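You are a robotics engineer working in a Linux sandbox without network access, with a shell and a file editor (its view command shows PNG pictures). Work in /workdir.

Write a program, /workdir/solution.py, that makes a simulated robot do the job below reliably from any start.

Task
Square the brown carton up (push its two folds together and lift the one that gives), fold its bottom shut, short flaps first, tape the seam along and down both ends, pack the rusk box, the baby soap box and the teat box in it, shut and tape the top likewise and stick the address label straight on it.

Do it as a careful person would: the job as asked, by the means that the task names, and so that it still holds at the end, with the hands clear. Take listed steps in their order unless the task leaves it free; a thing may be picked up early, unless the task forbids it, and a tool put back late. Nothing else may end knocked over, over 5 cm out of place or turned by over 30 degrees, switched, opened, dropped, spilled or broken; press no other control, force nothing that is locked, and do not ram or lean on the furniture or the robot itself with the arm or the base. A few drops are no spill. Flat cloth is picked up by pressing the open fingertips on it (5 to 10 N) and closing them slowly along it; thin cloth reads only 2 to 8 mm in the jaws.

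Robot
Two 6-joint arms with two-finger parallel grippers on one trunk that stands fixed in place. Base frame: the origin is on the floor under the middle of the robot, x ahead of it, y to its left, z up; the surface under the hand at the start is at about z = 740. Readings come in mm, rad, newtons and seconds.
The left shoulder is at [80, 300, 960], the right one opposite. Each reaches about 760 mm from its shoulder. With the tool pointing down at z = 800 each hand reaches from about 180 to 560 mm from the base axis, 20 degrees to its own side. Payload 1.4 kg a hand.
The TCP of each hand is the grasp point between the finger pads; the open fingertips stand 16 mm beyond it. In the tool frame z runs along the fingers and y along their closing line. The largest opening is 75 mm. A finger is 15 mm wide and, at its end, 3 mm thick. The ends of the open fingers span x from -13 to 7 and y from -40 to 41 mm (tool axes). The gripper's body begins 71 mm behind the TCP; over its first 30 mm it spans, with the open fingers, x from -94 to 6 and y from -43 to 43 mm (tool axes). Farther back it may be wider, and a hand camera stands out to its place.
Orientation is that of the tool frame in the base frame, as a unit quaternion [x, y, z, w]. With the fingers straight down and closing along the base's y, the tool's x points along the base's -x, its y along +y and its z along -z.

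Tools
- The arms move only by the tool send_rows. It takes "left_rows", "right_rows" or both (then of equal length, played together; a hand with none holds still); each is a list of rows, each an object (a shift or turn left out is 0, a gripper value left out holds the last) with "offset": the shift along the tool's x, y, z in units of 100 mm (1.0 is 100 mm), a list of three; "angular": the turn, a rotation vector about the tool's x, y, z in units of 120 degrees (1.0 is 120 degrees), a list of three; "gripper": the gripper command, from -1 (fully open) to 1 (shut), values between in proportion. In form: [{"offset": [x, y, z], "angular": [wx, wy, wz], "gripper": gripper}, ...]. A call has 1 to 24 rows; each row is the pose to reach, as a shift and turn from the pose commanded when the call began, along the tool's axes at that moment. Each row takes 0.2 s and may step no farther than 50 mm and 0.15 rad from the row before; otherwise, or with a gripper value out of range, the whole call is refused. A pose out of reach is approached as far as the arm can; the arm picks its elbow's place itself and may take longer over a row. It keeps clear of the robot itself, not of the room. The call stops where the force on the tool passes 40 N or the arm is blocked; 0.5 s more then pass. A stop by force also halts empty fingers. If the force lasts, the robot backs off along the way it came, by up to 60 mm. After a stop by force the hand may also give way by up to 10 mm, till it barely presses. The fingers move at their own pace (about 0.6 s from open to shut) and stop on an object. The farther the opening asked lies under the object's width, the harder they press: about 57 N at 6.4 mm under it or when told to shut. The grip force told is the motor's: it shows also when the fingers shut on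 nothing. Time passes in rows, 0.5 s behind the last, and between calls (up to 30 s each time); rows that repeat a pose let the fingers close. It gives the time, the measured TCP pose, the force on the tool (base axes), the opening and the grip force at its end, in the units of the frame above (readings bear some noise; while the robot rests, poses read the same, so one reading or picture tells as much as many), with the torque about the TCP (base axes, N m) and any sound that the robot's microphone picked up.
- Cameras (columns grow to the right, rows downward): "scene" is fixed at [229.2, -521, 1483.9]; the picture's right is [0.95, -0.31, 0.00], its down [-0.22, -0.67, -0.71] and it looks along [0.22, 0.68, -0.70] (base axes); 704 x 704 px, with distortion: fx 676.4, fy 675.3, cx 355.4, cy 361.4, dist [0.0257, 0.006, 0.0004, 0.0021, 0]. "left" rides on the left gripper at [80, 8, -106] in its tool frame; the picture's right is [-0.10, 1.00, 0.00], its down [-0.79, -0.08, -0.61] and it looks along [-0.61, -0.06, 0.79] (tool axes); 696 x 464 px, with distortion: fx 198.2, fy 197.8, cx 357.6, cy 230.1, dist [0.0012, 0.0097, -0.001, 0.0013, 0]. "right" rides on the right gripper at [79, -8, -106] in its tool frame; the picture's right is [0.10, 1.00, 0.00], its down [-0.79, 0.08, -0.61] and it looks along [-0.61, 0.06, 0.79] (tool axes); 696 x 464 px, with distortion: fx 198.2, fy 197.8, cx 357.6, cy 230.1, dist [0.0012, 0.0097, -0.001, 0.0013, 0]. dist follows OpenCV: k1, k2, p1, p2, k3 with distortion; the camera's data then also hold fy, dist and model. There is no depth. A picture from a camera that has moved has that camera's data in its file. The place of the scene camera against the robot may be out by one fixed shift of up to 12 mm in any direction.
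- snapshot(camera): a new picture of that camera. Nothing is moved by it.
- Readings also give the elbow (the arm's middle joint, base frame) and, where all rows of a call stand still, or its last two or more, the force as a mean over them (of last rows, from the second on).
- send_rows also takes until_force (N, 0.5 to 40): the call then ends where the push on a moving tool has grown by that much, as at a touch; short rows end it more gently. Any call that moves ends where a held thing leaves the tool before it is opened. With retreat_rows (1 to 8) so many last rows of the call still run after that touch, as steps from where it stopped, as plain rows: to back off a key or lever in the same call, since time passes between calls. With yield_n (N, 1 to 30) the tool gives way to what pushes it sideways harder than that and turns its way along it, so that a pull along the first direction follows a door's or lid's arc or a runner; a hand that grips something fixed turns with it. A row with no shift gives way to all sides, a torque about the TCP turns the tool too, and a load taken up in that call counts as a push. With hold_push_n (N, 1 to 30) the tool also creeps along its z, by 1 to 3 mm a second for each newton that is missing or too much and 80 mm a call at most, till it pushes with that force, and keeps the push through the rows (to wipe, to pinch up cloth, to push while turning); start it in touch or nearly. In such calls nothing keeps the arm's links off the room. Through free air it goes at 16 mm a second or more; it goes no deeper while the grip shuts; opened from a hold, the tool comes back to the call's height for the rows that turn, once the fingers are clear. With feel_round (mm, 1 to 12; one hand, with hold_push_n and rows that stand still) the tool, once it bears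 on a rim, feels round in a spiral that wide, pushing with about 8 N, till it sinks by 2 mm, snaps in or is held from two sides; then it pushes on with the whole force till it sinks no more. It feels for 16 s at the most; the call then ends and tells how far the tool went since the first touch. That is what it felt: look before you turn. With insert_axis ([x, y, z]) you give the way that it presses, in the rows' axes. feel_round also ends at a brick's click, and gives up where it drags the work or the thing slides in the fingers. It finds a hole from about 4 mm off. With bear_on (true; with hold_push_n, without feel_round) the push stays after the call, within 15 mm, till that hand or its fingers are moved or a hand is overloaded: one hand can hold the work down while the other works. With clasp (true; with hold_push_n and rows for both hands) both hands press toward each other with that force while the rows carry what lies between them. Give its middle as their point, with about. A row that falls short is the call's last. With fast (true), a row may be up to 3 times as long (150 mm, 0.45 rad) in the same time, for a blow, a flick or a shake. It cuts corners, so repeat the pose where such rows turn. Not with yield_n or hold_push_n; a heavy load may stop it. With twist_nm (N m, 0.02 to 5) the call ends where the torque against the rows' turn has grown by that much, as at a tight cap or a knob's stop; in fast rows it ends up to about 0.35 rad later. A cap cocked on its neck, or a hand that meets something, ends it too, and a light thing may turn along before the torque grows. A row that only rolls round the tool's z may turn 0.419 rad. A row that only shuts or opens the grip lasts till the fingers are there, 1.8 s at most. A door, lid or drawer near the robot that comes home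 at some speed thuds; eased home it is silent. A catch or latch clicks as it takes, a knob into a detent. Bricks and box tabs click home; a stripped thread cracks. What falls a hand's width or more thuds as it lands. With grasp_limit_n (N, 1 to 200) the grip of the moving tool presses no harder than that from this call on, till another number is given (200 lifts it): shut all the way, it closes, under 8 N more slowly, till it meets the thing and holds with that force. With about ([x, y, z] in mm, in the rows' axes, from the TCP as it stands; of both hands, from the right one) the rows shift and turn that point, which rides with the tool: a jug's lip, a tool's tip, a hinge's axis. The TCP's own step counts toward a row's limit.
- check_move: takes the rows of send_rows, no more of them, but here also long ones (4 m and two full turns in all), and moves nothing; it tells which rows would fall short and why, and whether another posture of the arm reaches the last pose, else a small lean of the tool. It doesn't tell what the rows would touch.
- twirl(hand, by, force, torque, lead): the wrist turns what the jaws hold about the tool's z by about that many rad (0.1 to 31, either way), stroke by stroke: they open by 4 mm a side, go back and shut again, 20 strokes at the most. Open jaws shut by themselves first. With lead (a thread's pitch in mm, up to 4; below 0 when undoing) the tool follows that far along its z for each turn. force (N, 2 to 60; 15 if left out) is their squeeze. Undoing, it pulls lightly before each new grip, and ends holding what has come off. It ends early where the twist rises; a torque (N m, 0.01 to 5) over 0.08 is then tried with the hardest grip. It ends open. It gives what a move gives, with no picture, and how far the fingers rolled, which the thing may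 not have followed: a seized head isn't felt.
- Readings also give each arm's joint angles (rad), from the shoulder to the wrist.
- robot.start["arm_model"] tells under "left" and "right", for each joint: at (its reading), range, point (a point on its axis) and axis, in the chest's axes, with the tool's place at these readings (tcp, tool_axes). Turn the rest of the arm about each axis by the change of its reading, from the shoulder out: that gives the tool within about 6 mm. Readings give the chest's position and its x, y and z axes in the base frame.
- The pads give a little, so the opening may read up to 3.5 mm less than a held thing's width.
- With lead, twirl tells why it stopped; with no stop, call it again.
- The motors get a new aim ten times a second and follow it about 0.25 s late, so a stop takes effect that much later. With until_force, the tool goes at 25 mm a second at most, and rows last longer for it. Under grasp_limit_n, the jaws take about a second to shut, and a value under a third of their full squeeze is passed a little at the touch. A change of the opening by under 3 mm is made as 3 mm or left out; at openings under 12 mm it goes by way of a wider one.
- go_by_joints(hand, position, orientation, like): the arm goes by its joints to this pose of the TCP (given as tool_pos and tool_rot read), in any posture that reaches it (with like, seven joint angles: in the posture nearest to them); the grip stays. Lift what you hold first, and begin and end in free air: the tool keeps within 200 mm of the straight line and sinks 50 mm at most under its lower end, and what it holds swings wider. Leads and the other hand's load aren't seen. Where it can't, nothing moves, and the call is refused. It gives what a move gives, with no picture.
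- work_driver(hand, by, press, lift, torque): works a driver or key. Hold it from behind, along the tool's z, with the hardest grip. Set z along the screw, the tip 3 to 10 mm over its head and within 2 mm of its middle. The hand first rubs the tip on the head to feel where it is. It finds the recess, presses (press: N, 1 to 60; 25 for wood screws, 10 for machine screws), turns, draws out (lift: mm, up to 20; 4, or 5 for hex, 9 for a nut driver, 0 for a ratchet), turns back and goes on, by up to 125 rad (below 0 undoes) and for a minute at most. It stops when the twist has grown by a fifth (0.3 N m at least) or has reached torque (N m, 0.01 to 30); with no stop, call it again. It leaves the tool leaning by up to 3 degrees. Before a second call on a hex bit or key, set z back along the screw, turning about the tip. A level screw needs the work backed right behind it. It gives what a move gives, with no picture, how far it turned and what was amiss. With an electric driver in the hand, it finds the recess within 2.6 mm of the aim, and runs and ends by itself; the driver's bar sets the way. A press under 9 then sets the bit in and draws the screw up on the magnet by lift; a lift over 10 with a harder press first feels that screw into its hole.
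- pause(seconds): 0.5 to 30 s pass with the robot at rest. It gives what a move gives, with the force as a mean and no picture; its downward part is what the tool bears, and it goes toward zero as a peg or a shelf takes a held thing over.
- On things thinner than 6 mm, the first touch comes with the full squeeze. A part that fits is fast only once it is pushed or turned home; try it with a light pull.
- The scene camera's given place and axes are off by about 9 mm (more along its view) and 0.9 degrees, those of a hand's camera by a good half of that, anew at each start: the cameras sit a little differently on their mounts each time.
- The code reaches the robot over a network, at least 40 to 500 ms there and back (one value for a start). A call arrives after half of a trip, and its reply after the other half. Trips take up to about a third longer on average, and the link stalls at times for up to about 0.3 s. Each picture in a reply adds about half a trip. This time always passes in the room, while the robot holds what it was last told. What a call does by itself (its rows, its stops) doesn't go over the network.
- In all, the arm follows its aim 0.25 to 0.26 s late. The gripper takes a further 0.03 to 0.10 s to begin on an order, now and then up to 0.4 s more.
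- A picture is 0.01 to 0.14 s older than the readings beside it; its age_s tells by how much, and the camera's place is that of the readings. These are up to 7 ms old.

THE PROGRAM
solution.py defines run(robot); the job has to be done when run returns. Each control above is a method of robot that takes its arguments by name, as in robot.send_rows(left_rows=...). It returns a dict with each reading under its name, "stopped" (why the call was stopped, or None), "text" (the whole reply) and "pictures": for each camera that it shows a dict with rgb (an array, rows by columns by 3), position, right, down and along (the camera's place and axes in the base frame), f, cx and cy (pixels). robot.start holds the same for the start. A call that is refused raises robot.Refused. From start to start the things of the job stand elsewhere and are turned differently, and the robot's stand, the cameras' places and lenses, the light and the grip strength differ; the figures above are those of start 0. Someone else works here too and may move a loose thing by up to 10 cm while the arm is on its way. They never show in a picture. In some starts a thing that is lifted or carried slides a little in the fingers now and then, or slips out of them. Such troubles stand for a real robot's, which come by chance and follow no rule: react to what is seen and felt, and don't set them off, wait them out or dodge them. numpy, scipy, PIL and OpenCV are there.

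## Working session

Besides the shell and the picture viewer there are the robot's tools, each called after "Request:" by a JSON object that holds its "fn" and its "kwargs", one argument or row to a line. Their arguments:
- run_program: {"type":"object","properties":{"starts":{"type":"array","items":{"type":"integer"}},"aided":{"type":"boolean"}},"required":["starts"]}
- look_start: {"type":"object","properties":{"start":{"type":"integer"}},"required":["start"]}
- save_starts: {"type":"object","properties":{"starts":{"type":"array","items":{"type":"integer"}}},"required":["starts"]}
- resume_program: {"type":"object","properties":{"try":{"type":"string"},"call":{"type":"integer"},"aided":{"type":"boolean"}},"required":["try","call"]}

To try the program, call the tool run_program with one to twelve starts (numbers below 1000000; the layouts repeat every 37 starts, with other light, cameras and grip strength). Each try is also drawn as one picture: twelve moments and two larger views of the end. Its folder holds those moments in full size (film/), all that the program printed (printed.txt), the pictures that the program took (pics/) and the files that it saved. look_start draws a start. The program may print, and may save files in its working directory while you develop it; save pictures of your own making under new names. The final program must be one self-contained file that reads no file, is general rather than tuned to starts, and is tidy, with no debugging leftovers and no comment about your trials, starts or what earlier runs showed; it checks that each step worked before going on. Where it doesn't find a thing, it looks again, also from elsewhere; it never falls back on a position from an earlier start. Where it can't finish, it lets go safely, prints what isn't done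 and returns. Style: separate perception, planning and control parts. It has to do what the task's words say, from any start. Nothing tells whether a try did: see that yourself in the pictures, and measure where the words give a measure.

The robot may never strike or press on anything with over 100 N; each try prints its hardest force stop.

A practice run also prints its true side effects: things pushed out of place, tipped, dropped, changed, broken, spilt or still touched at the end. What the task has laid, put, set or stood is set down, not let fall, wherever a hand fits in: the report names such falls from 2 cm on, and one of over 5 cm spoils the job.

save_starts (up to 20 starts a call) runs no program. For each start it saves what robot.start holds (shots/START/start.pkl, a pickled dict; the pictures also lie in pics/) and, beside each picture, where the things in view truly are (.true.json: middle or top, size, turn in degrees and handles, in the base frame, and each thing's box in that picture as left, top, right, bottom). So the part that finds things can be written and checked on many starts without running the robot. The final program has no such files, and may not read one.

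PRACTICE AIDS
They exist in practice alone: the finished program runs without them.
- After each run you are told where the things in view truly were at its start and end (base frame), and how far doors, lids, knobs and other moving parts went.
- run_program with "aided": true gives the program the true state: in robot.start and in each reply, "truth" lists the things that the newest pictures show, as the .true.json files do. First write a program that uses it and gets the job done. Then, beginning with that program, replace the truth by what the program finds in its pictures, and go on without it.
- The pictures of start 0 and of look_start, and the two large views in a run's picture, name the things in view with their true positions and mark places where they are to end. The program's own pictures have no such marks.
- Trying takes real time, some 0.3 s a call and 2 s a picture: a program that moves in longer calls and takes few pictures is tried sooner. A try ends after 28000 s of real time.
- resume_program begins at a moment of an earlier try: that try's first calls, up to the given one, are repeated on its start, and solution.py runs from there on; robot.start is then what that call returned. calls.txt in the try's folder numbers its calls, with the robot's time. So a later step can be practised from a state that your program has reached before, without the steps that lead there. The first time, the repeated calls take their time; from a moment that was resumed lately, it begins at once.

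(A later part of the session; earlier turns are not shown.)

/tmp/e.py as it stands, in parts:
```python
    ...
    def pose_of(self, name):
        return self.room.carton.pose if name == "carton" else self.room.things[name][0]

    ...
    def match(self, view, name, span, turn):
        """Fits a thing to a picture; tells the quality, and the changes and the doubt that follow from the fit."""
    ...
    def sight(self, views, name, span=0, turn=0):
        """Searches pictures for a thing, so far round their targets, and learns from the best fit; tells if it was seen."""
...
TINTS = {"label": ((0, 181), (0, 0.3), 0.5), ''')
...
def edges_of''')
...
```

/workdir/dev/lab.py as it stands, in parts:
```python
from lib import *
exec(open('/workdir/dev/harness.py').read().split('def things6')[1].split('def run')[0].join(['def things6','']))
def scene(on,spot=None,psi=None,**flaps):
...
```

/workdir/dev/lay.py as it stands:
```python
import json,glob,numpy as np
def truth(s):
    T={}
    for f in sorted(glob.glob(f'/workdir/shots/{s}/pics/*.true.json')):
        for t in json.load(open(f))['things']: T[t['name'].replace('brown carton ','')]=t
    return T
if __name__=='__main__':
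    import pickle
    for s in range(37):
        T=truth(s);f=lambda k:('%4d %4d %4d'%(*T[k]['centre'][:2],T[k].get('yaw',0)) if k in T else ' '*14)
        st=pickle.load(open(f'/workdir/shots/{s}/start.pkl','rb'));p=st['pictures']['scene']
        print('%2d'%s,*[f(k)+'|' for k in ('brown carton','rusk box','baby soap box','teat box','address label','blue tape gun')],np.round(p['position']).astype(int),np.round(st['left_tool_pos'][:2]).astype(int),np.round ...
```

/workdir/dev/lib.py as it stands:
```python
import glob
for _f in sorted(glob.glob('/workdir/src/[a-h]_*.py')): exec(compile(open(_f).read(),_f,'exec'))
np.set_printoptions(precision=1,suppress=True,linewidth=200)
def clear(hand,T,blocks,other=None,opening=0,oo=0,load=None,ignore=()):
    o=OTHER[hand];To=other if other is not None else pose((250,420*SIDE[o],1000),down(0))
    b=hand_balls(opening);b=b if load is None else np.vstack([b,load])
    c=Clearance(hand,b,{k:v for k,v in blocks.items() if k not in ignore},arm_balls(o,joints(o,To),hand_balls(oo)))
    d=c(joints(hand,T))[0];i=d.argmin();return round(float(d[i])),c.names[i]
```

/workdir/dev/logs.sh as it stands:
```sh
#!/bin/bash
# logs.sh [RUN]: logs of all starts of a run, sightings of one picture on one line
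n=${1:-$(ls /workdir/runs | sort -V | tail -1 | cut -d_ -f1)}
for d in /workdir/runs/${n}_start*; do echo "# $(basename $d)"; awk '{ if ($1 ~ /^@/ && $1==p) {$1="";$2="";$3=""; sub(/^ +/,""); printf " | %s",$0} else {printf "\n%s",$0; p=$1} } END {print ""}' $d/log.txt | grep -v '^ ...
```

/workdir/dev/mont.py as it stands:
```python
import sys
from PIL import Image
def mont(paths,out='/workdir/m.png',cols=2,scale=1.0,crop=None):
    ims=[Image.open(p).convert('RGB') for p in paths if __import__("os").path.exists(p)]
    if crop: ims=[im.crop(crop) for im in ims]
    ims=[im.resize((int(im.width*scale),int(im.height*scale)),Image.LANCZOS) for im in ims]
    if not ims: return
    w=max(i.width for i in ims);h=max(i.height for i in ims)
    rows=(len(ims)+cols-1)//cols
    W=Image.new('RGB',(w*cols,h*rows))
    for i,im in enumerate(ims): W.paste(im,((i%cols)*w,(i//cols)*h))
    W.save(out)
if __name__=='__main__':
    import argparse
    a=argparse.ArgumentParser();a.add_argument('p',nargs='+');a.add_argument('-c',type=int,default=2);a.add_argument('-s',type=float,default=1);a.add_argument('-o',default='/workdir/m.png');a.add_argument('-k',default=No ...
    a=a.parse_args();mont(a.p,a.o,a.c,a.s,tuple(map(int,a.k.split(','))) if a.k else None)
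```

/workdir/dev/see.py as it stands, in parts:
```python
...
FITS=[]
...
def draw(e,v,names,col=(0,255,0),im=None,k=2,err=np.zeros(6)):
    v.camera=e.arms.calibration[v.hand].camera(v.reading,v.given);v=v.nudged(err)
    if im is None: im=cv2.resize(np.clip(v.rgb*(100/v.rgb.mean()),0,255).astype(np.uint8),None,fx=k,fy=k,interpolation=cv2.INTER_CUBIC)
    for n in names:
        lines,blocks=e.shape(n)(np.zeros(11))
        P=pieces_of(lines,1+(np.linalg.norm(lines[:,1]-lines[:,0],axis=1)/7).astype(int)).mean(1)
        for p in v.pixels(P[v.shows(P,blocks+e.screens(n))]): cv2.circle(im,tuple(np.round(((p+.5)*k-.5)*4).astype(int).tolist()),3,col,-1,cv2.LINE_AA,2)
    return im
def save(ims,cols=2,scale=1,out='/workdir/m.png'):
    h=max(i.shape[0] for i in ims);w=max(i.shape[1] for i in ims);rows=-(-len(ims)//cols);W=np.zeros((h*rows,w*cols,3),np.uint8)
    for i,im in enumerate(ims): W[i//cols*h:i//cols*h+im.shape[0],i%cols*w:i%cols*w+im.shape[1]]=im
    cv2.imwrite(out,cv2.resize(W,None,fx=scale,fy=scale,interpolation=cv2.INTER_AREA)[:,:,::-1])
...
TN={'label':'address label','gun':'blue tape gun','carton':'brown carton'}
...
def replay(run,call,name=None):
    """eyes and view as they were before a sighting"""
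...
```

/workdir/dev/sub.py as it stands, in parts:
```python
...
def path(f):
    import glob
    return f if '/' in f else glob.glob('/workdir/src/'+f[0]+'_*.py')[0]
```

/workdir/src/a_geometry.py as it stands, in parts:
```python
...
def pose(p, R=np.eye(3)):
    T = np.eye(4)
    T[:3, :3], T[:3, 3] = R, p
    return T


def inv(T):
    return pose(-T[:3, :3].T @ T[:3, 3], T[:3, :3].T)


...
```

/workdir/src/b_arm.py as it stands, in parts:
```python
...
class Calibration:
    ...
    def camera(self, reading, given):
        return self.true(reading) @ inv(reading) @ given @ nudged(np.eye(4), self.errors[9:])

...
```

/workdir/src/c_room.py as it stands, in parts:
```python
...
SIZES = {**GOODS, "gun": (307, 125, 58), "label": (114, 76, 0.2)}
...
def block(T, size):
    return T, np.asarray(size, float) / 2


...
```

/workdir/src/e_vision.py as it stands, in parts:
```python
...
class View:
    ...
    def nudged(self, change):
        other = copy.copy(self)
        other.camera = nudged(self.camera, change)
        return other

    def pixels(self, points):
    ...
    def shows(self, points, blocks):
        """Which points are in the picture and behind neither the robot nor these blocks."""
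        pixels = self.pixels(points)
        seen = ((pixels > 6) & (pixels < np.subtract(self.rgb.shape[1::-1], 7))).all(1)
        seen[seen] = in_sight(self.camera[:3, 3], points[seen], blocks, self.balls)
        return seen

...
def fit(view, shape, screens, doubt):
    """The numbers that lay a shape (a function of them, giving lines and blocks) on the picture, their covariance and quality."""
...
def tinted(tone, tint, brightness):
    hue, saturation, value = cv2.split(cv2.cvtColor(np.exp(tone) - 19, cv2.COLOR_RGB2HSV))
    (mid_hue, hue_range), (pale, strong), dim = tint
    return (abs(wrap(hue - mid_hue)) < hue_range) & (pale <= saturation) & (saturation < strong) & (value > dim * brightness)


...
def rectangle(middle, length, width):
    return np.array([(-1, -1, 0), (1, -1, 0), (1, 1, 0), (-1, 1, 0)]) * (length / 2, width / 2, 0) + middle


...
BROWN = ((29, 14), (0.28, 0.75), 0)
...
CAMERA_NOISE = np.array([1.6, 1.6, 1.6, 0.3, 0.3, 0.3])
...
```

Request:
{"fn": "run_program", "kwargs": {
  "starts": [10,30,33],
  "aided": true
}}

```text
start 10: the program ran to its end; ended at 112 s after 39 calls; force stops 0; side effects: none; picture: runs/081_start10/film.png
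truly, at the start (base frame, mm): brown carton middle [481.0, -77.0, 742.0], turned -88.0 degrees; rusk box middle [391.0, 176.0, 760.0], turned -92.0 degrees; brown carton inside top [437.0, -78.0, 818.0], turned -88.0 degrees; baby soap box middle [491.0, 170.0, 756.0], turned -90.0 degrees; teat box middle [443.0, 323.0, 760.0], turned 154.0 degrees; address label middle [620.0, 190.0, 815.0], turned -90.0 degrees; brown carton left bottom flap middle [395.0, -44.0, 748.0], turned to 0.0 degrees (shut 90.0, open 0.0); brown carton front bottom flap middle [393.0, -80.0, 742.0], turned to 0.0 degrees (shut 90.0, open 0.0); cooktop dial middle [70.0, 609.0, 887.0], turned to 210.0 degrees (shut 210.0, open 0.0); brown carton back bottom flap middle [398.0, -229.0, 751.0], turned to 0.0 degrees (shut 90.0, open 0.0); brown carton left wall middle [480.0, -41.0, 748.0], turned to 2.0 degrees (shut 90.0, open 0.0); brown carton right bottom flap middle [403.0, -264.0, 744.0], turned to -0.0 degrees (shut 90.0, open 0.0); brown carton back wall middle [486.0, -226.0, 751.0], turned to 178.0 degrees (shut 90.0, open 0.0); brown carton right wall middle [488.0, -262.0, 744.0], turned to 2.0 degrees (shut 90.0, open 0.0); brown carton left top flap middle [565.0, -38.0, 748.0], turned to 0.0 degrees (shut 90.0, open 0.0); brown carton front top flap middle [570.0, -73.0, 742.0], turned to 0.0 degrees (shut 90.0, open 0.0)
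truly, at the end (base frame, mm): rusk box middle [391.0, 176.0, 760.0], turned -92.0 degrees; brown carton inside top [437.0, -78.0, 818.0], turned -88.0 degrees; baby soap box middle [491.0, 170.0, 756.0], turned -90.0 degrees; teat box middle [443.0, 323.0, 760.0], turned 154.0 degrees; address label middle [620.0, 190.0, 815.0], turned -90.0 degrees; brown carton right bottom flap middle [403.0, -264.0, 744.0], turned to -0.0 degrees (shut 90.0, open 0.0); brown carton back bottom flap middle [398.0, -229.0, 751.0], turned to 0.0 degrees (shut 90.0, open 0.0); label feeder middle [646.0, 190.0, 777.0], turned -90.0 degrees; brown carton right wall middle [488.0, -262.0, 744.0], turned to 2.0 degrees (shut 90.0, open 0.0); brown carton back wall middle [486.0, -226.0, 751.0], turned to 178.0 degrees (shut 90.0, open 0.0); blue tape gun middle [538.0, -485.0, 769.0], turned 14.0 degrees; brown carton right top flap middle [573.0, -258.0, 744.0], turned to -0.0 degrees (shut 90.0, open 0.0); brown carton back top flap middle [575.0, -223.0, 751.0], turned to 0.0 degrees (shut 90.0, open 0.0); brown carton front bottom flap middle [393.0, -80.0, 742.0], turned to 0.0 degrees (shut 90.0, open 0.0); brown carton left bottom flap middle [395.0, -44.0, 748.0], turned to 0.0 degrees (shut 90.0, open 0.0); brown carton left wall middle [480.0, -41.0, 748.0], turned to 2.0 degrees (shut 90.0, open 0.0)
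truly, parts that move: brown carton left bottom flap turns from 90 (shut) to 0 (open) degrees: 0 at the start, 0 to 0 on the way, 0 at the end; brown carton front bottom flap turns from 90 (shut) to 0 (open) degrees: 0 at the start, 0 to 0 on the way, 0 at the end; cooktop dial turns from 210 (shut) to 0 (open) degrees: 210 at the start, 210 to 210 on the way, 210 at the end; brown carton back bottom flap turns from 90 (shut) to 0 (open) degrees: 0 at the start, 0 to 0 on the way, 0 at the end; brown carton left wall turns from 90 (shut) to 0 (open) degrees: 2 at the start, 2 to 2 on the way, 2 at the end; brown carton right bottom flap turns from 90 (shut) to 0 (open) degrees: -0 at the start, -0 to -0 on the way, -0 at the end; brown carton back wall turns from 90 (shut) to 0 (open) degrees: 178 at the start, 178 to 178 on the way, 178 at the end; brown carton right wall turns from 90 (shut) to 0 (open) degrees: 2 at the start, 2 to 2 on the way, 2 at the end

start 30: the program ran to its end; ended at 192 s after 75 calls; force stops 0; side effects: none; picture: runs/081_start30/film.png
truly, at the start (base frame, mm): brown carton middle [384.0, -52.0, 742.0], turned -89.0 degrees; rusk box middle [262.0, 172.0, 760.0], turned -82.0 degrees; brown carton inside top [339.0, -52.0, 818.0], turned -89.0 degrees; baby soap box middle [391.0, 170.0, 756.0], turned -90.0 degrees; teat box middle [399.0, 297.0, 760.0], turned 49.0 degrees; address label middle [520.0, 190.0, 815.0], turned -90.0 degrees; brown carton left bottom flap middle [299.0, -18.0, 748.0], turned to 0.0 degrees (shut 90.0, open 0.0); brown carton front bottom flap middle [295.0, -53.0, 742.0], turned to 0.0 degrees (shut 90.0, open 0.0); brown carton left wall middle [384.0, -17.0, 748.0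], turned to 2.0 degrees (shut 90.0, open 0.0); brown carton back bottom flap middle [297.0, -203.0, 751.0], turned to 0.0 degrees (shut 90.0, open 0.0); brown carton back wall middle [386.0, -202.0, 751.0], turned to 178.0 degrees (shut 90.0, open 0.0); brown carton left top flap middle [468.0, -16.0, 748.0], turned to 0.0 degrees (shut 90.0, open 0.0); brown carton front top flap middle [473.0, -51.0, 742.0], turned to 0.0 degrees (shut 90.0, open 0.0); label feeder middle [546.0, 190.0, 777.0], turned -90.0 degrees; brown carton back top flap middle [475.0, -201.0, 751.0], turned to 0.0 degrees (shut 90.0, open 0.0)
truly, at the end (base frame, mm): brown carton middle [384.0, -52.0, 742.0], turned -89.0 degrees; rusk box middle [262.0, 172.0, 760.0], turned -82.0 degrees; baby soap box middle [391.0, 170.0, 756.0], turned -90.0 degrees; teat box middle [399.0, 297.0, 760.0], turned 49.0 degrees; address label middle [520.0, 190.0, 815.0], turned -90.0 degrees; blue tape gun middle [418.0, -445.0, 769.0], turned 14.0 degrees; label feeder middle [546.0, 190.0, 777.0], turned -90.0 degrees; brown carton left wall middle [384.0, -17.0, 748.0], turned to 2.0 degrees (shut 90.0, open 0.0); brown carton left bottom flap middle [299.0, -18.0, 748.0], turned to 0.0 degrees (shut 90.0, open 0.0); brown carton left top flap middle [468.0, -16.0, 748.0], turned to 0.0 degrees (shut 90.0, open 0.0); brown carton front bottom flap middle [295.0, -53.0, 742.0], turned to 0.0 degrees (shut 90.0, open 0.0); brown carton back wall middle [386.0, -202.0, 751.0], turned to 178.0 degrees (shut 90.0, open 0.0); brown carton back bottom flap middle [297.0, -203.0, 751.0], turned to 0.0 degrees (shut 90.0, open 0.0); brown carton front top flap middle [473.0, -51.0, 742.0], turned to 0.0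 degrees (shut 90.0, open 0.0); brown carton back top flap middle [475.0, -201.0, 751.0], turned to 0.0 degrees (shut 90.0, open 0.0)
truly, parts that move: brown carton left bottom flap turns from 90 (shut) to 0 (open) degrees: 0 at the start, 0 to 0 on the way, 0 at the end; brown carton front bottom flap turns from 90 (shut) to 0 (open) degrees: 0 at the start, 0 to 0 on the way, 0 at the end; brown carton left wall turns from 90 (shut) to 0 (open) degrees: 2 at the start, 2 to 2 on the way, 2 at the end; brown carton back bottom flap turns from 90 (shut) to 0 (open) degrees: 0 at the start, 0 to 0 on the way, 0 at the end; brown carton back wall turns from 90 (shut) to 0 (open) degrees: 178 at the start, 178 to 178 on the way, 178 at the end; brown carton left top flap turns from 90 (shut) to 0 (open) degrees: 0 at the start, 0 to 0 on the way, 0 at the end; brown carton front top flap turns from 90 (shut) to 0 (open) degrees: 0 at the start, 0 to 0 on the way, 0 at the end; brown carton back top flap turns from 90 (shut) to 0 (open) degrees: 0 at the start, 0 to 0 on the way, 0 at the end

start 33: the program ran to its end; ended at 185 s after 72 calls; force stops 0; side effects: none; picture: runs/081_start33/film.png
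truly, at the start (base frame, mm): brown carton middle [382.0, -234.0, 742.0], turned -135.0 degrees; rusk box middle [457.0, -5.0, 760.0], turned -136.0 degrees; brown carton inside top [351.0, -203.0, 818.0], turned -135.0 degrees; baby soap box middle [542.0, -82.0, 756.0], turned -143.0 degrees; teat box middle [628.0, 58.0, 760.0], turned -152.0 degrees; address label middle [643.0, -163.0, 815.0], turned -135.0 degrees; brown carton left bottom flap middle [347.0, -149.0, 748.0], turned to 0.0 degrees (shut 90.0, open 0.0); brown carton front bottom flap middle [320.0, -171.0, 742.0], turned to 0.0 degrees (shut 90.0, open 0.0); brown carton left wall middle [407.0, -209.0, 748.0], turned to 2.0 degrees (shut 90.0, open 0.0); brown carton back bottom flap middle [214.0, -277.0, 751.0], turned to 0.0 degrees (shut 90.0, open 0.0); brown carton back wall middle [276.0, -340.0, 751.0], turned to 178.0 degrees (shut 90.0, open 0.0); brown carton left top flap middle [467.0, -269.0, 748.0], turned to 0.0 degrees (shut 90.0, open 0.0); brown carton front top flap middle [445.0, -297.0, 742.0], turned to 0.0 degrees (shut 90.0, open 0.0); cooktop dial middle [550.0, 522.0, 887.0], turned to 210.0 degrees (shut 210.0, open 0.0); brown carton right bottom flap middle [192.0, -305.0, 744.0], turned to -0.0 degrees (shut 90.0, open 0.0); brown carton back top flap middle [339.0, -403.0, 751.0], turned to 0.0 degrees (shut 90.0, open 0.0)
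truly, at the end (base frame, mm): brown carton middle [382.0, -234.0, 742.0], turned -135.0 degrees; rusk box middle [457.0, -5.0, 760.0], turned -136.0 degrees; brown carton inside top [351.0, -203.0, 818.0], turned -135.0 degrees; baby soap box middle [542.0, -82.0, 756.0], turned -143.0 degrees; teat box middle [628.0, 58.0, 760.0], turned -152.0 degrees; address label middle [643.0, -163.0, 815.0], turned -135.0 degrees; brown carton back top flap middle [339.0, -403.0, 751.0], turned to 0.0 degrees (shut 90.0, open 0.0); brown carton back wall middle [276.0, -340.0, 751.0], turned to 178.0 degrees (shut 90.0, open 0.0); brown carton front top flap middle [445.0, -297.0, 742.0], turned to 0.0 degrees (shut 90.0, open 0.0); brown carton left top flap middle [467.0, -269.0, 748.0], turned to 0.0 degrees (shut 90.0, open 0.0); brown carton left wall middle [407.0, -209.0, 748.0], turned to 2.0 degrees (shut 90.0, open 0.0); brown carton back bottom flap middle [214.0, -277.0, 751.0], turned to 0.0 degrees (shut 90.0, open 0.0); carton leaflet middle [598.0, -518.0, 873.0], turned -139.0 degrees; brown carton right bottom flap middle [192.0, -305.0, 744.0], turned to -0.0 degrees (shut 90.0, open 0.0); brown carton front bottom flap middle [320.0, -171.0, 742.0], turned to 0.0 degrees (shut 90.0, open 0.0); brown carton left bottom flap middle [347.0, -149.0, 748.0], turned to 0.0 degrees (shut 90.0, open 0.0)
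truly, parts that move: brown carton left bottom flap turns from 90 (shut) to 0 (open) degrees: 0 at the start, 0 to 0 on the way, 0 at the end; brown carton front bottom flap turns from 90 (shut) to 0 (open) degrees: 0 at the start, 0 to 0 on the way, 0 at the end; brown carton left wall turns from 90 (shut) to 0 (open) degrees: 2 at the start, 2 to 2 on the way, 2 at the end; brown carton back bottom flap turns from 90 (shut) to 0 (open) degrees: 0 at the start, 0 to 0 on the way, 0 at the end; brown carton back wall turns from 90 (shut) to 0 (open) degrees: 178 at the start, 178 to 178 on the way, 178 at the end; brown carton left top flap turns from 90 (shut) to 0 (open) degrees: 0 at the start, 0 to 0 on the way, 0 at the end; brown carton front top flap turns from 90 (shut) to 0 (open) degrees: 0 at the start, 0 to 0 on the way, 0 at the end; cooktop dial turns from 210 (shut) to 0 (open) degrees: 210 at the start, 210 to 210 on the way, 210 at the end
```

```bash
cd /workdir && dev/logs.sh; cd runs; python3 ../dev/mont.py $(ls 081_start10/v/*.png | sort -V) -c 4 -s .5
```

```text
# 081_start10
@12 survey r labe [61,64,19,16,18] [-4,-8,0]0  | rusk [43,57,0,10,0] [0,-11,0]0 | teat [51,0,0,0,0] [0,-11,0]-0 | baby [50,8,0,0,0] [-2,-9,0]-0 | cart [16,40,34,18,10] [1,-9,0]~1 | gun [0,0,0,54,0] [-5,-6,0]-0
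== survey: call 39 t 112
labe[-3,-3,0]-0 rusk[-1,-3,0]0 teat[0,-4,0]-0 baby[-2,-3,0]-1 cart[0,-5,0]~1 gun[-3,-2,0]-0
left [  0.5   0.5  -0.2   4.    0.8   0.1   0.3  -0.3   0.   -4.    6.2 -11.6  -0.7  -0.2  -0. ] [1.1 0.8 1.3]
right [ 0.3  0.3 -0.3 -0.5  1.9  2.1 -0.  -1.7 -0.3  1.2  0.3 -2.8 -0.1  0.1  0.1] [1.3 1.  1.4]
# 081_start30
@12 survey r labe [36,44,40,15,29] [-83,-42,0]-2  | rusk [6,42,0,17,0] [15,-10,0]2 | teat [37,0,0,0,0] [27,-8,0]2 | baby [13,0,0,0,0] NO | cart [18,25,31,14,19] [9,2,0]~6 | gun [0,0,0,51,5] [5,-2,0]0
@51 survey r baby [0,14,0,34,0,41,0,0,0,0,0,0,0,0,0] [-25,-33,0]-0 
== survey: call 75 t 192
labe[-103,-29,0]-1 rusk[4,0,0]-0 teat[12,-1,0]-0 baby[-13,-24,0]-1 cart[2,-3,0]~1 gun[-17,-31,0]-1
left [ 0.2 -0.2 -0.5  4.1 -2.8  3.1  1.5 -1.7 -1.5  3.9  2.6  3.9 -0.6  0.4  0.1] [1.7 1.7 1.9]
right [ 0.  -0.  -0.2  3.1  0.5 -1.3  0.8  0.4 -0.5 -1.5  3.4 -5.6 -0.2 -0.2 -0.1] [1.6 1.6 1.9]
# 081_start33
@12 survey r labe [36,45,65,36,21] [-5,-7,0]-3  | rusk [13,42,49,16,11] [-2,4,0]-1 | teat [13,43,49,0,0] [-2,0,0]-1 | baby [0,46,56,0,0] [-5,0,0]-0 | cart [14,17,23,10,15] NO | gun [0,0,0,14,42] [-12,-1,0]-0
@48 survey r cart [14,18,22,13,19,19,32,31,33,18,45,13,13,13,11] [3,1,0]~2 
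== survey: call 72 t 185
labe[-4,0,0]-0 rusk[-2,1,0]-0 teat[0,-1,0]-0 baby[-2,0,0]0 cart[-3,-1,0]~1 gun[-7,0,0]0
left [-0.   0.3  0.4 -3.3 -1.9 -0.1  1.1  0.9  2.3  1.3  0.5 -3.1 -0.2 -0.  -0. ] [1.5 1.5 1.7]
right [ 0.4  0.1 -0.2  0.5  1.8 -1.2 -2.  -1.8 -0.3  1.3  4.7 -0.3  0.   0.1 -0. ] [0.9 0.8 1.1]
```

View /workdir/m.png

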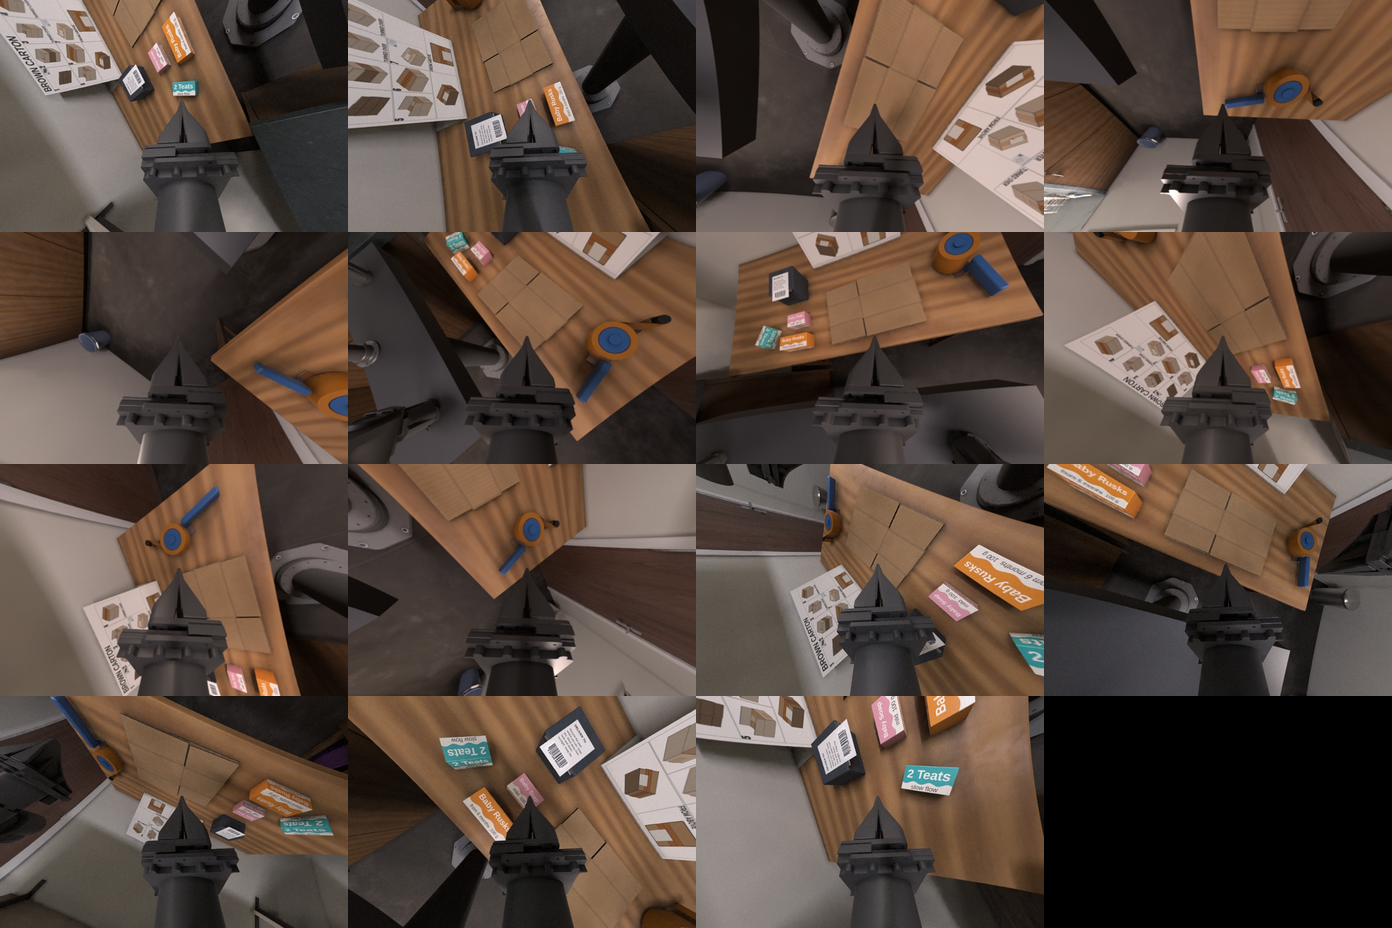

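```bash
cd /workdir && cat > /tmp/t.py <<'E'
import sys;sys.path.insert(0,'/workdir/dev')
from see import *
ims=[]
for r,c,n in (('081_start30',3,'label'),('081_start30',5,'label'),('081_start33',8,'carton')):
    e,v=replay(r,c,n);q,ch,_=e.match(v,*v.args);print(v.args,[(round(float(f[2]),2),(f[3][[0,1,5]]-[500,0,0]).astype(int).tolist()) for f in FITS],v.truth.get(TN[n],{}).get('centre'))
    e.sight([v],*v.args)
    ims.append(draw(e,v,[n],k=1));ims.append(np.dstack([tinted(v.tone,TINTS.get(n,BROWN),np.percentile(v.rgb.max(-1),70))*255]*3).astype(np.uint8))
save(ims,2,.8)
E
python3 /tmp/t.py
```

```text
Traceback (most recent call last):
  File "/tmp/t.py", line 5, in <module>
    e,v=replay(r,c,n);q,ch,_=e.match(v,*v.args);print(v.args,[(round(float(f[2]),2),(f[3][[0,1,5]]-[500,0,0]).astype(int).tolist()) for f in FITS],v.truth.get(TN[n],{}).get('centre'))
        ~~~~~~^^^^^^^
  File "/workdir/dev/see.py", line 43, in replay
    v=View(dict(rgb=rgb,position=X,along=Z,right=X,f=1,cx=0,cy=0),None,None,None);vars(v).update(st['view']);v.truth=st['truth'];v.args=st['args'];v.st=st
TypeError: View.__init__() missing 1 required positional argument: 'target'
```

View /workdir/m.png

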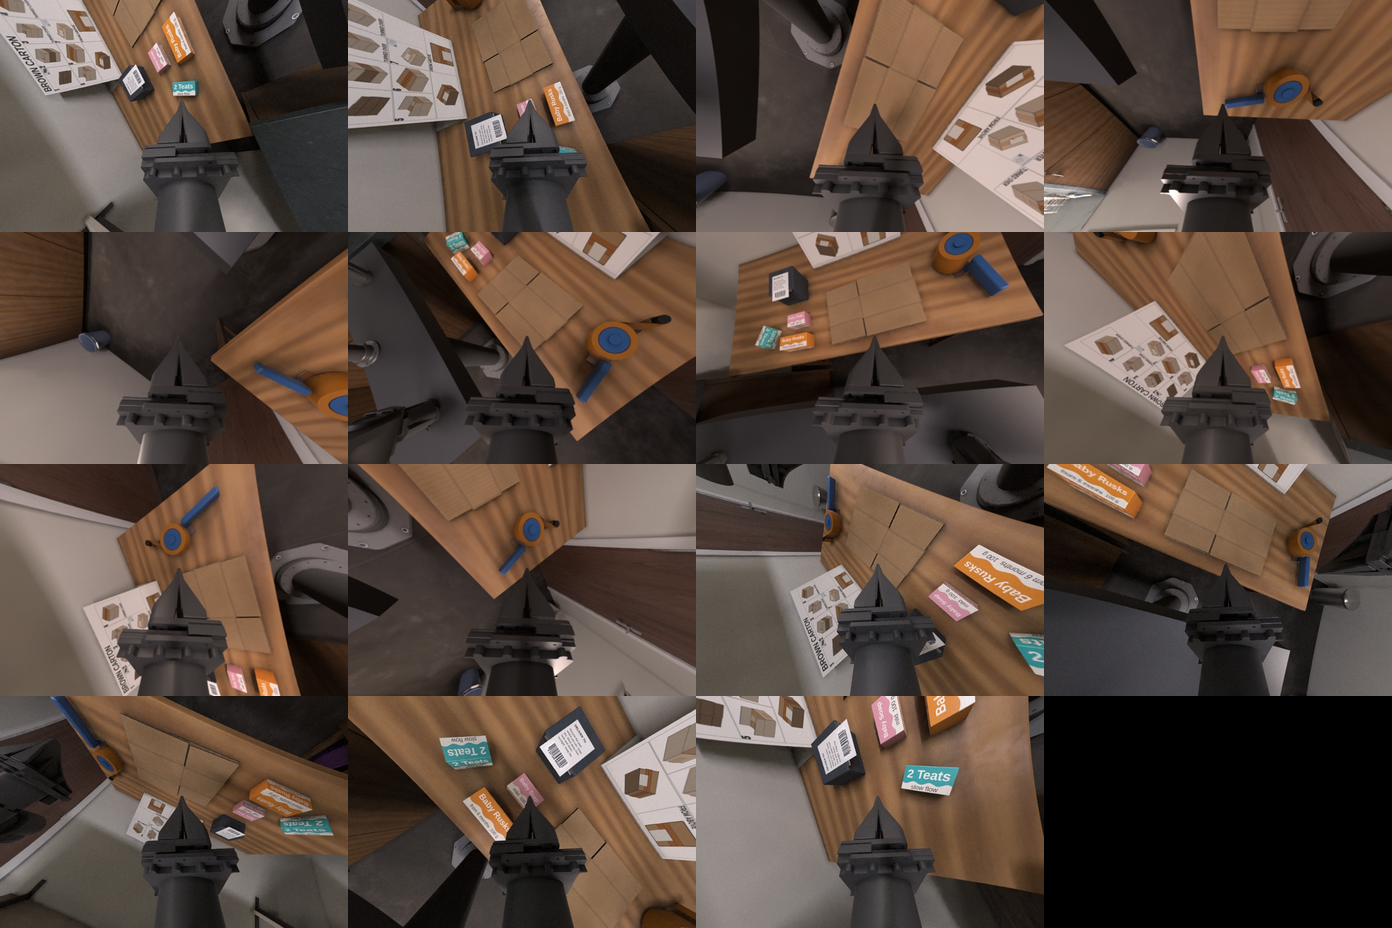

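```bash
cd /workdir && sed -i 's/cx=0,cy=0),None,None,None)/cx=0,cy=0),None,None,None,None)/; 1a import os\nif os.path.exists("/workdir/m.png"): os.remove("/workdir/m.png")' dev/see.py && python3 /tmp/t.py
```

```text
('label', 230, 60) [(0.0, [-500, 0, 0]), (0.36, [553, 177, 0]), (0.34, [577, 177, 0])] [520.0, 190.0, 815.0]
('label', 230, 60) [(0.0, [-500, 0, 0]), (0.3, [379, 148, 0]), (0.44, [439, 148, 0]), (0.27, [676, -92, -10]), (0.2, [679, -68, -10]), (0.15, [679, 88, 20])] [520.0, 190.0, 815.0]
('carton', 230, 60) [(0.0, [-500, 0, 0]), (0.23, [320, -210, -45]), (0.17, [266, -156, -45]), (0.12, [365, -165, -45]), (0.1, [467, -45, -45]), (0.14, [443, -21, -45])] [382.0, -234.0, 742.0]
```

View /workdir/m.png

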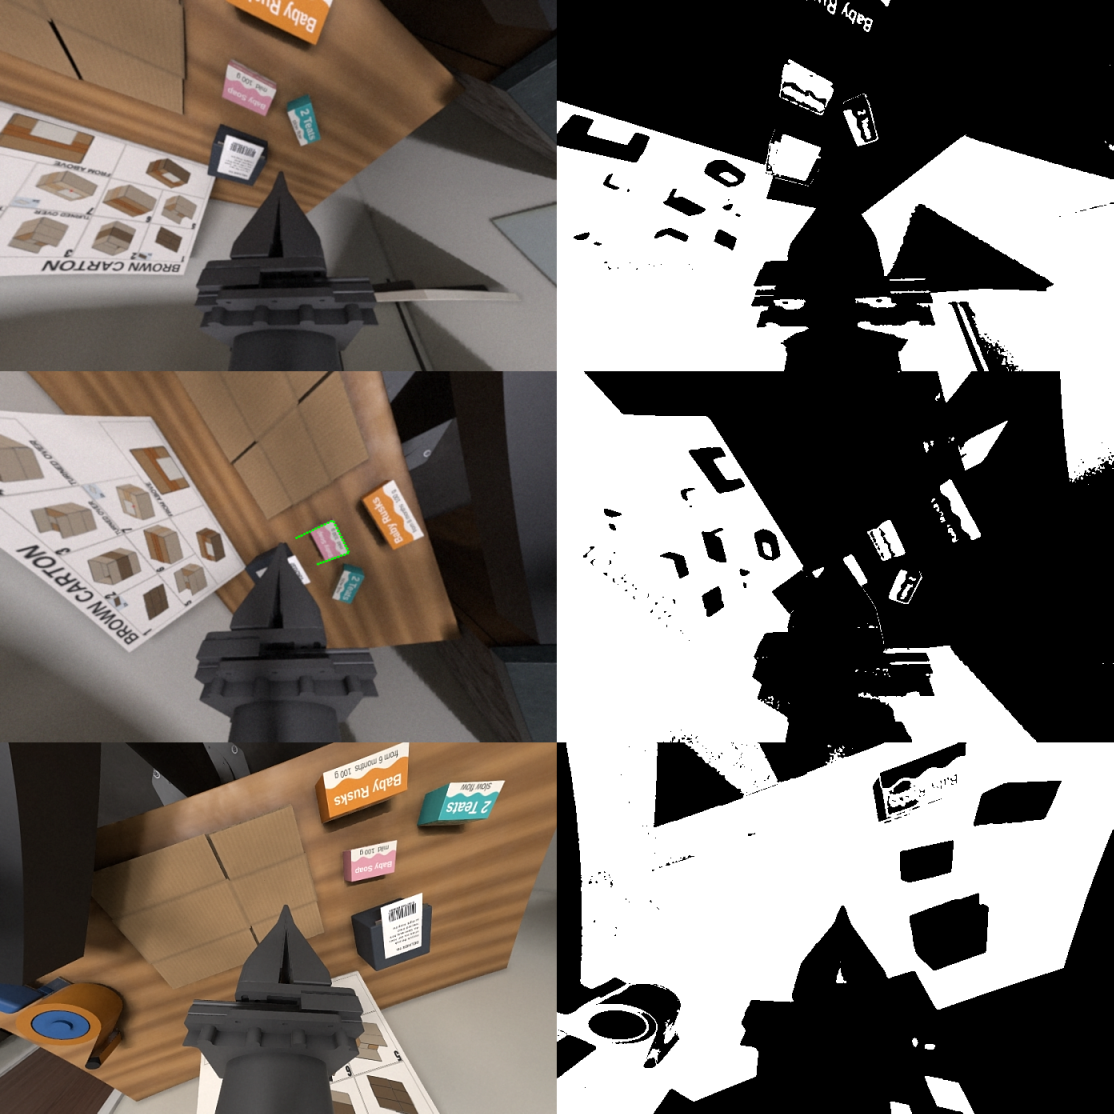

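```bash
cd /workdir && cat > /tmp/t.py <<'E'
import sys;sys.path.insert(0,'/workdir/dev')
from see import *
V=[]
for r in ('081_start10','081_start33','079_start6','079_start11'):
  cs=sorted(int(f.split('/')[-1][:-4]) for f in glob.glob(f'runs/{r}/v/*.png'));cs=[c for c in cs if glob.glob(f'runs/{r}/v/{c}_*')];e2,_=replay(r,cs[-1]);G=e2.pose_of('label')
  for c in cs:
    e,v=replay(r,c);v.camera=e2.arms.calibration[v.hand].camera(v.reading,v.given)
    if np.linalg.norm(v.camera[:3,3]-G[:3,3])<380 and v.shows(rectangle(G[:3,3],130,130),[]).all(): V.append((v,G,e2))
p=np.array([28,0,-38,114,118,72.]);sd=np.array([3,2,2,4,3,3.])
def shape(G,p):
    b=[block(G@pose(p[:3]),p[3:6]),block(G,SIZES['label'])]
    return edges_of(b),b
for it in range(3):
    I=np.diag(1/sd**2);g=np.zeros(6);Q=[]
    for v,G,_ in V:
        ch,post,q=fit(v,lambda c:shape(G,p+c),[],np.diag(np.r_[sd,3,3,2,.4,.4,.4]**2))
        J=np.linalg.inv(post[:6,:6]);I+=J-np.diag(1/sd**2);g+=J@ch[:6];Q.append(q)
    p=p+np.linalg.solve(I,g);sd=sd*.7;print(p,np.round(np.array(Q)*100).astype(int))
ims=[]
for v,G,e in sorted(V,key=lambda x:np.linalg.norm(x[0].camera[:3,3]-x[1][:3,3]))[:8]:
    ch,post,q=fit(v,lambda c:shape(nudged(G,c),p),[],np.diag(np.r_[9,9,0,0,0,4,CAMERA_NOISE]**2))
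    e.shape=lambda n:lambda c:shape(nudged(G,ch),p);e.screens=lambda n:[]
    im=draw(e,v,['label'],k=2,err=ch[6:]);x,y=np.maximum(v.pixels(G[:3,3]-20*Z)*2-170,0).astype(int);ims.append(im[y:y+340,x:x+340])
save(ims,4,.9)
E
python3 /tmp/t.py
```

```text
[ 30.   -0.  -38.9 105.8 117.2  73. ] [62 54 56 56 58 52]
[ 30.3  -0.1 -39.3 104.2 117.2  74.7] [62 57 58 59 61 54]
[ 30.5  -0.  -39.7 103.6 117.1  75.4] [64 57 59 60 62 54]
```

View /workdir/m.png

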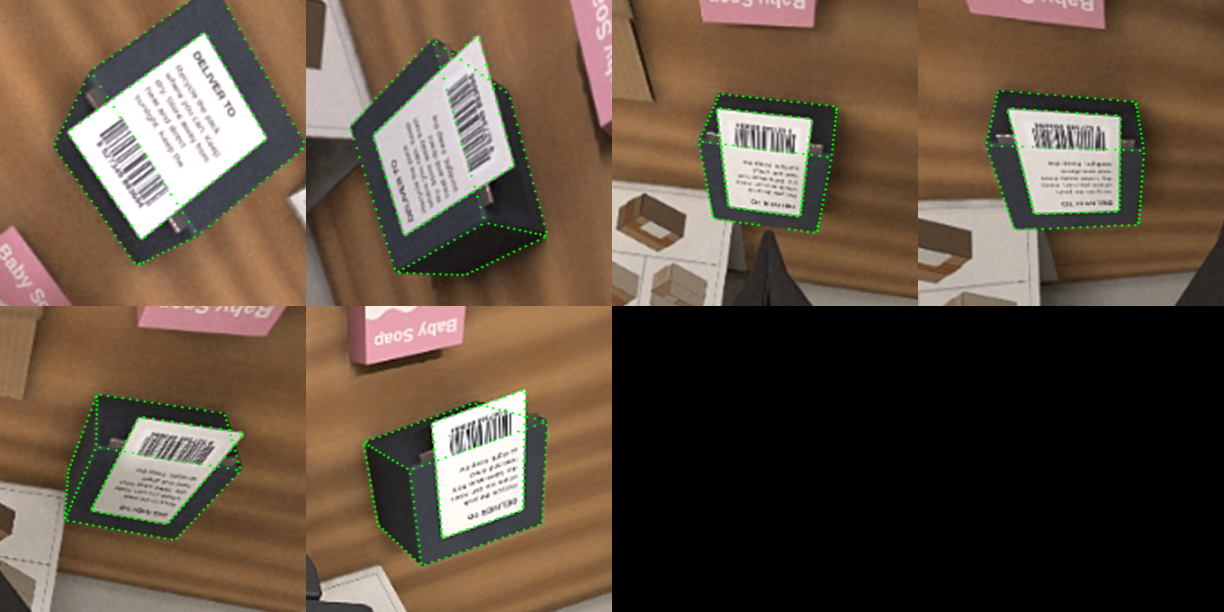

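```bash
cd /workdir && grep -n "def trial" -A42 runs/071*/solution.py 2>/dev/null | cut -c1-230 | head -60; ls runs/071*; ls runs/070*
```

```text
1050:def trial(robot):
1051-    job = begin(robot, '070_start6', 380); arms = job.arms
1052-    job.eyes.find_carton(job.room.carton); C = job.room.carton.pose; log(facing(C))
1053-    del job.room.things['label']
1054-    rub = lambda x, y, z=0: C @ put((x, y - 30, TOP + z), aimed(32, 135), (7, 0, 16))
1055-    hold = lambda x, z: C @ put((x, -30, TOP + z), aimed(60, 0, -90 * 0 + 90))
1056-    arms.travel(RIGHT, rub(100, -50, 60), jaws=0)
1057-    arms.load[LEFT] = np.array([(0, 0, 70, 45), (0, 0, 100, 40.)])
1058-    arms.travel(LEFT, hold(-17, 100)); lab(job, 'above', 'right')
1059-    arms.load[LEFT] = np.zeros((0, 4))
1060-    for z in (66, 50, 30, 14, 7):
1061-        arms.line(LEFT, hold(57 - np.sqrt(97 ** 2 - z ** 2), z), step=6); lab(job, f'z{z}', *(['right'] if z == 7 else []))
1062-    arms.line(RIGHT, rub(45, 0, 15)); job.press(RIGHT, rub(45, 0), 6); lab(job, 'dab')
1063-    job.press(RIGHT, rub(0, 0), 6); lab(job, 'rub', 'right')
1064-    arms.grip(LEFT, 14); lab(job, 'open', 'left')
1065-    arms.line(LEFT, hold(-60, 9), step=4); lab(job, 'back1', 'left')
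1066-    arms.line(LEFT, hold(-100, 14), step=6); lab(job, 'back2', 'left')
1067-    job.press(RIGHT, rub(-50, 0), 6); lab(job, 'rub2')
1068-    arms.line(RIGHT, rub(0, 30, 70)); lab(job, 'done', 'right', 'left')
1069-    mark(job, 'stuck')
1070-
1071-
above_right.pkl
above_right.png
back1_left.pkl
back1_left.png
back2_left.pkl
back2_left.png
calls.txt
done_left.pkl
done_left.png
done_right.pkl
done_right.png
film
film.png
log.txt
open_left.pkl
open_left.png
pics
printed.txt
rub_right.pkl
rub_right.png
solution.py
st
state_404.pkl
who.txt
z7_right.pkl
z7_right.png
a_right.pkl
a_right.png
b_right.pkl
b_right.png
before_left.pkl
before_left.png
before_right.pkl
before_right.png
c_left.pkl
c_left.png
c_right.pkl
c_right.png
c_scene.pkl
c_scene.png
calls.txt
film
film.png
log.txt
pics
printed.txt
shut_left.pkl
shut_left.png
solution.py
st
state_380.pkl
top.pkl
top.png
who.txt
```

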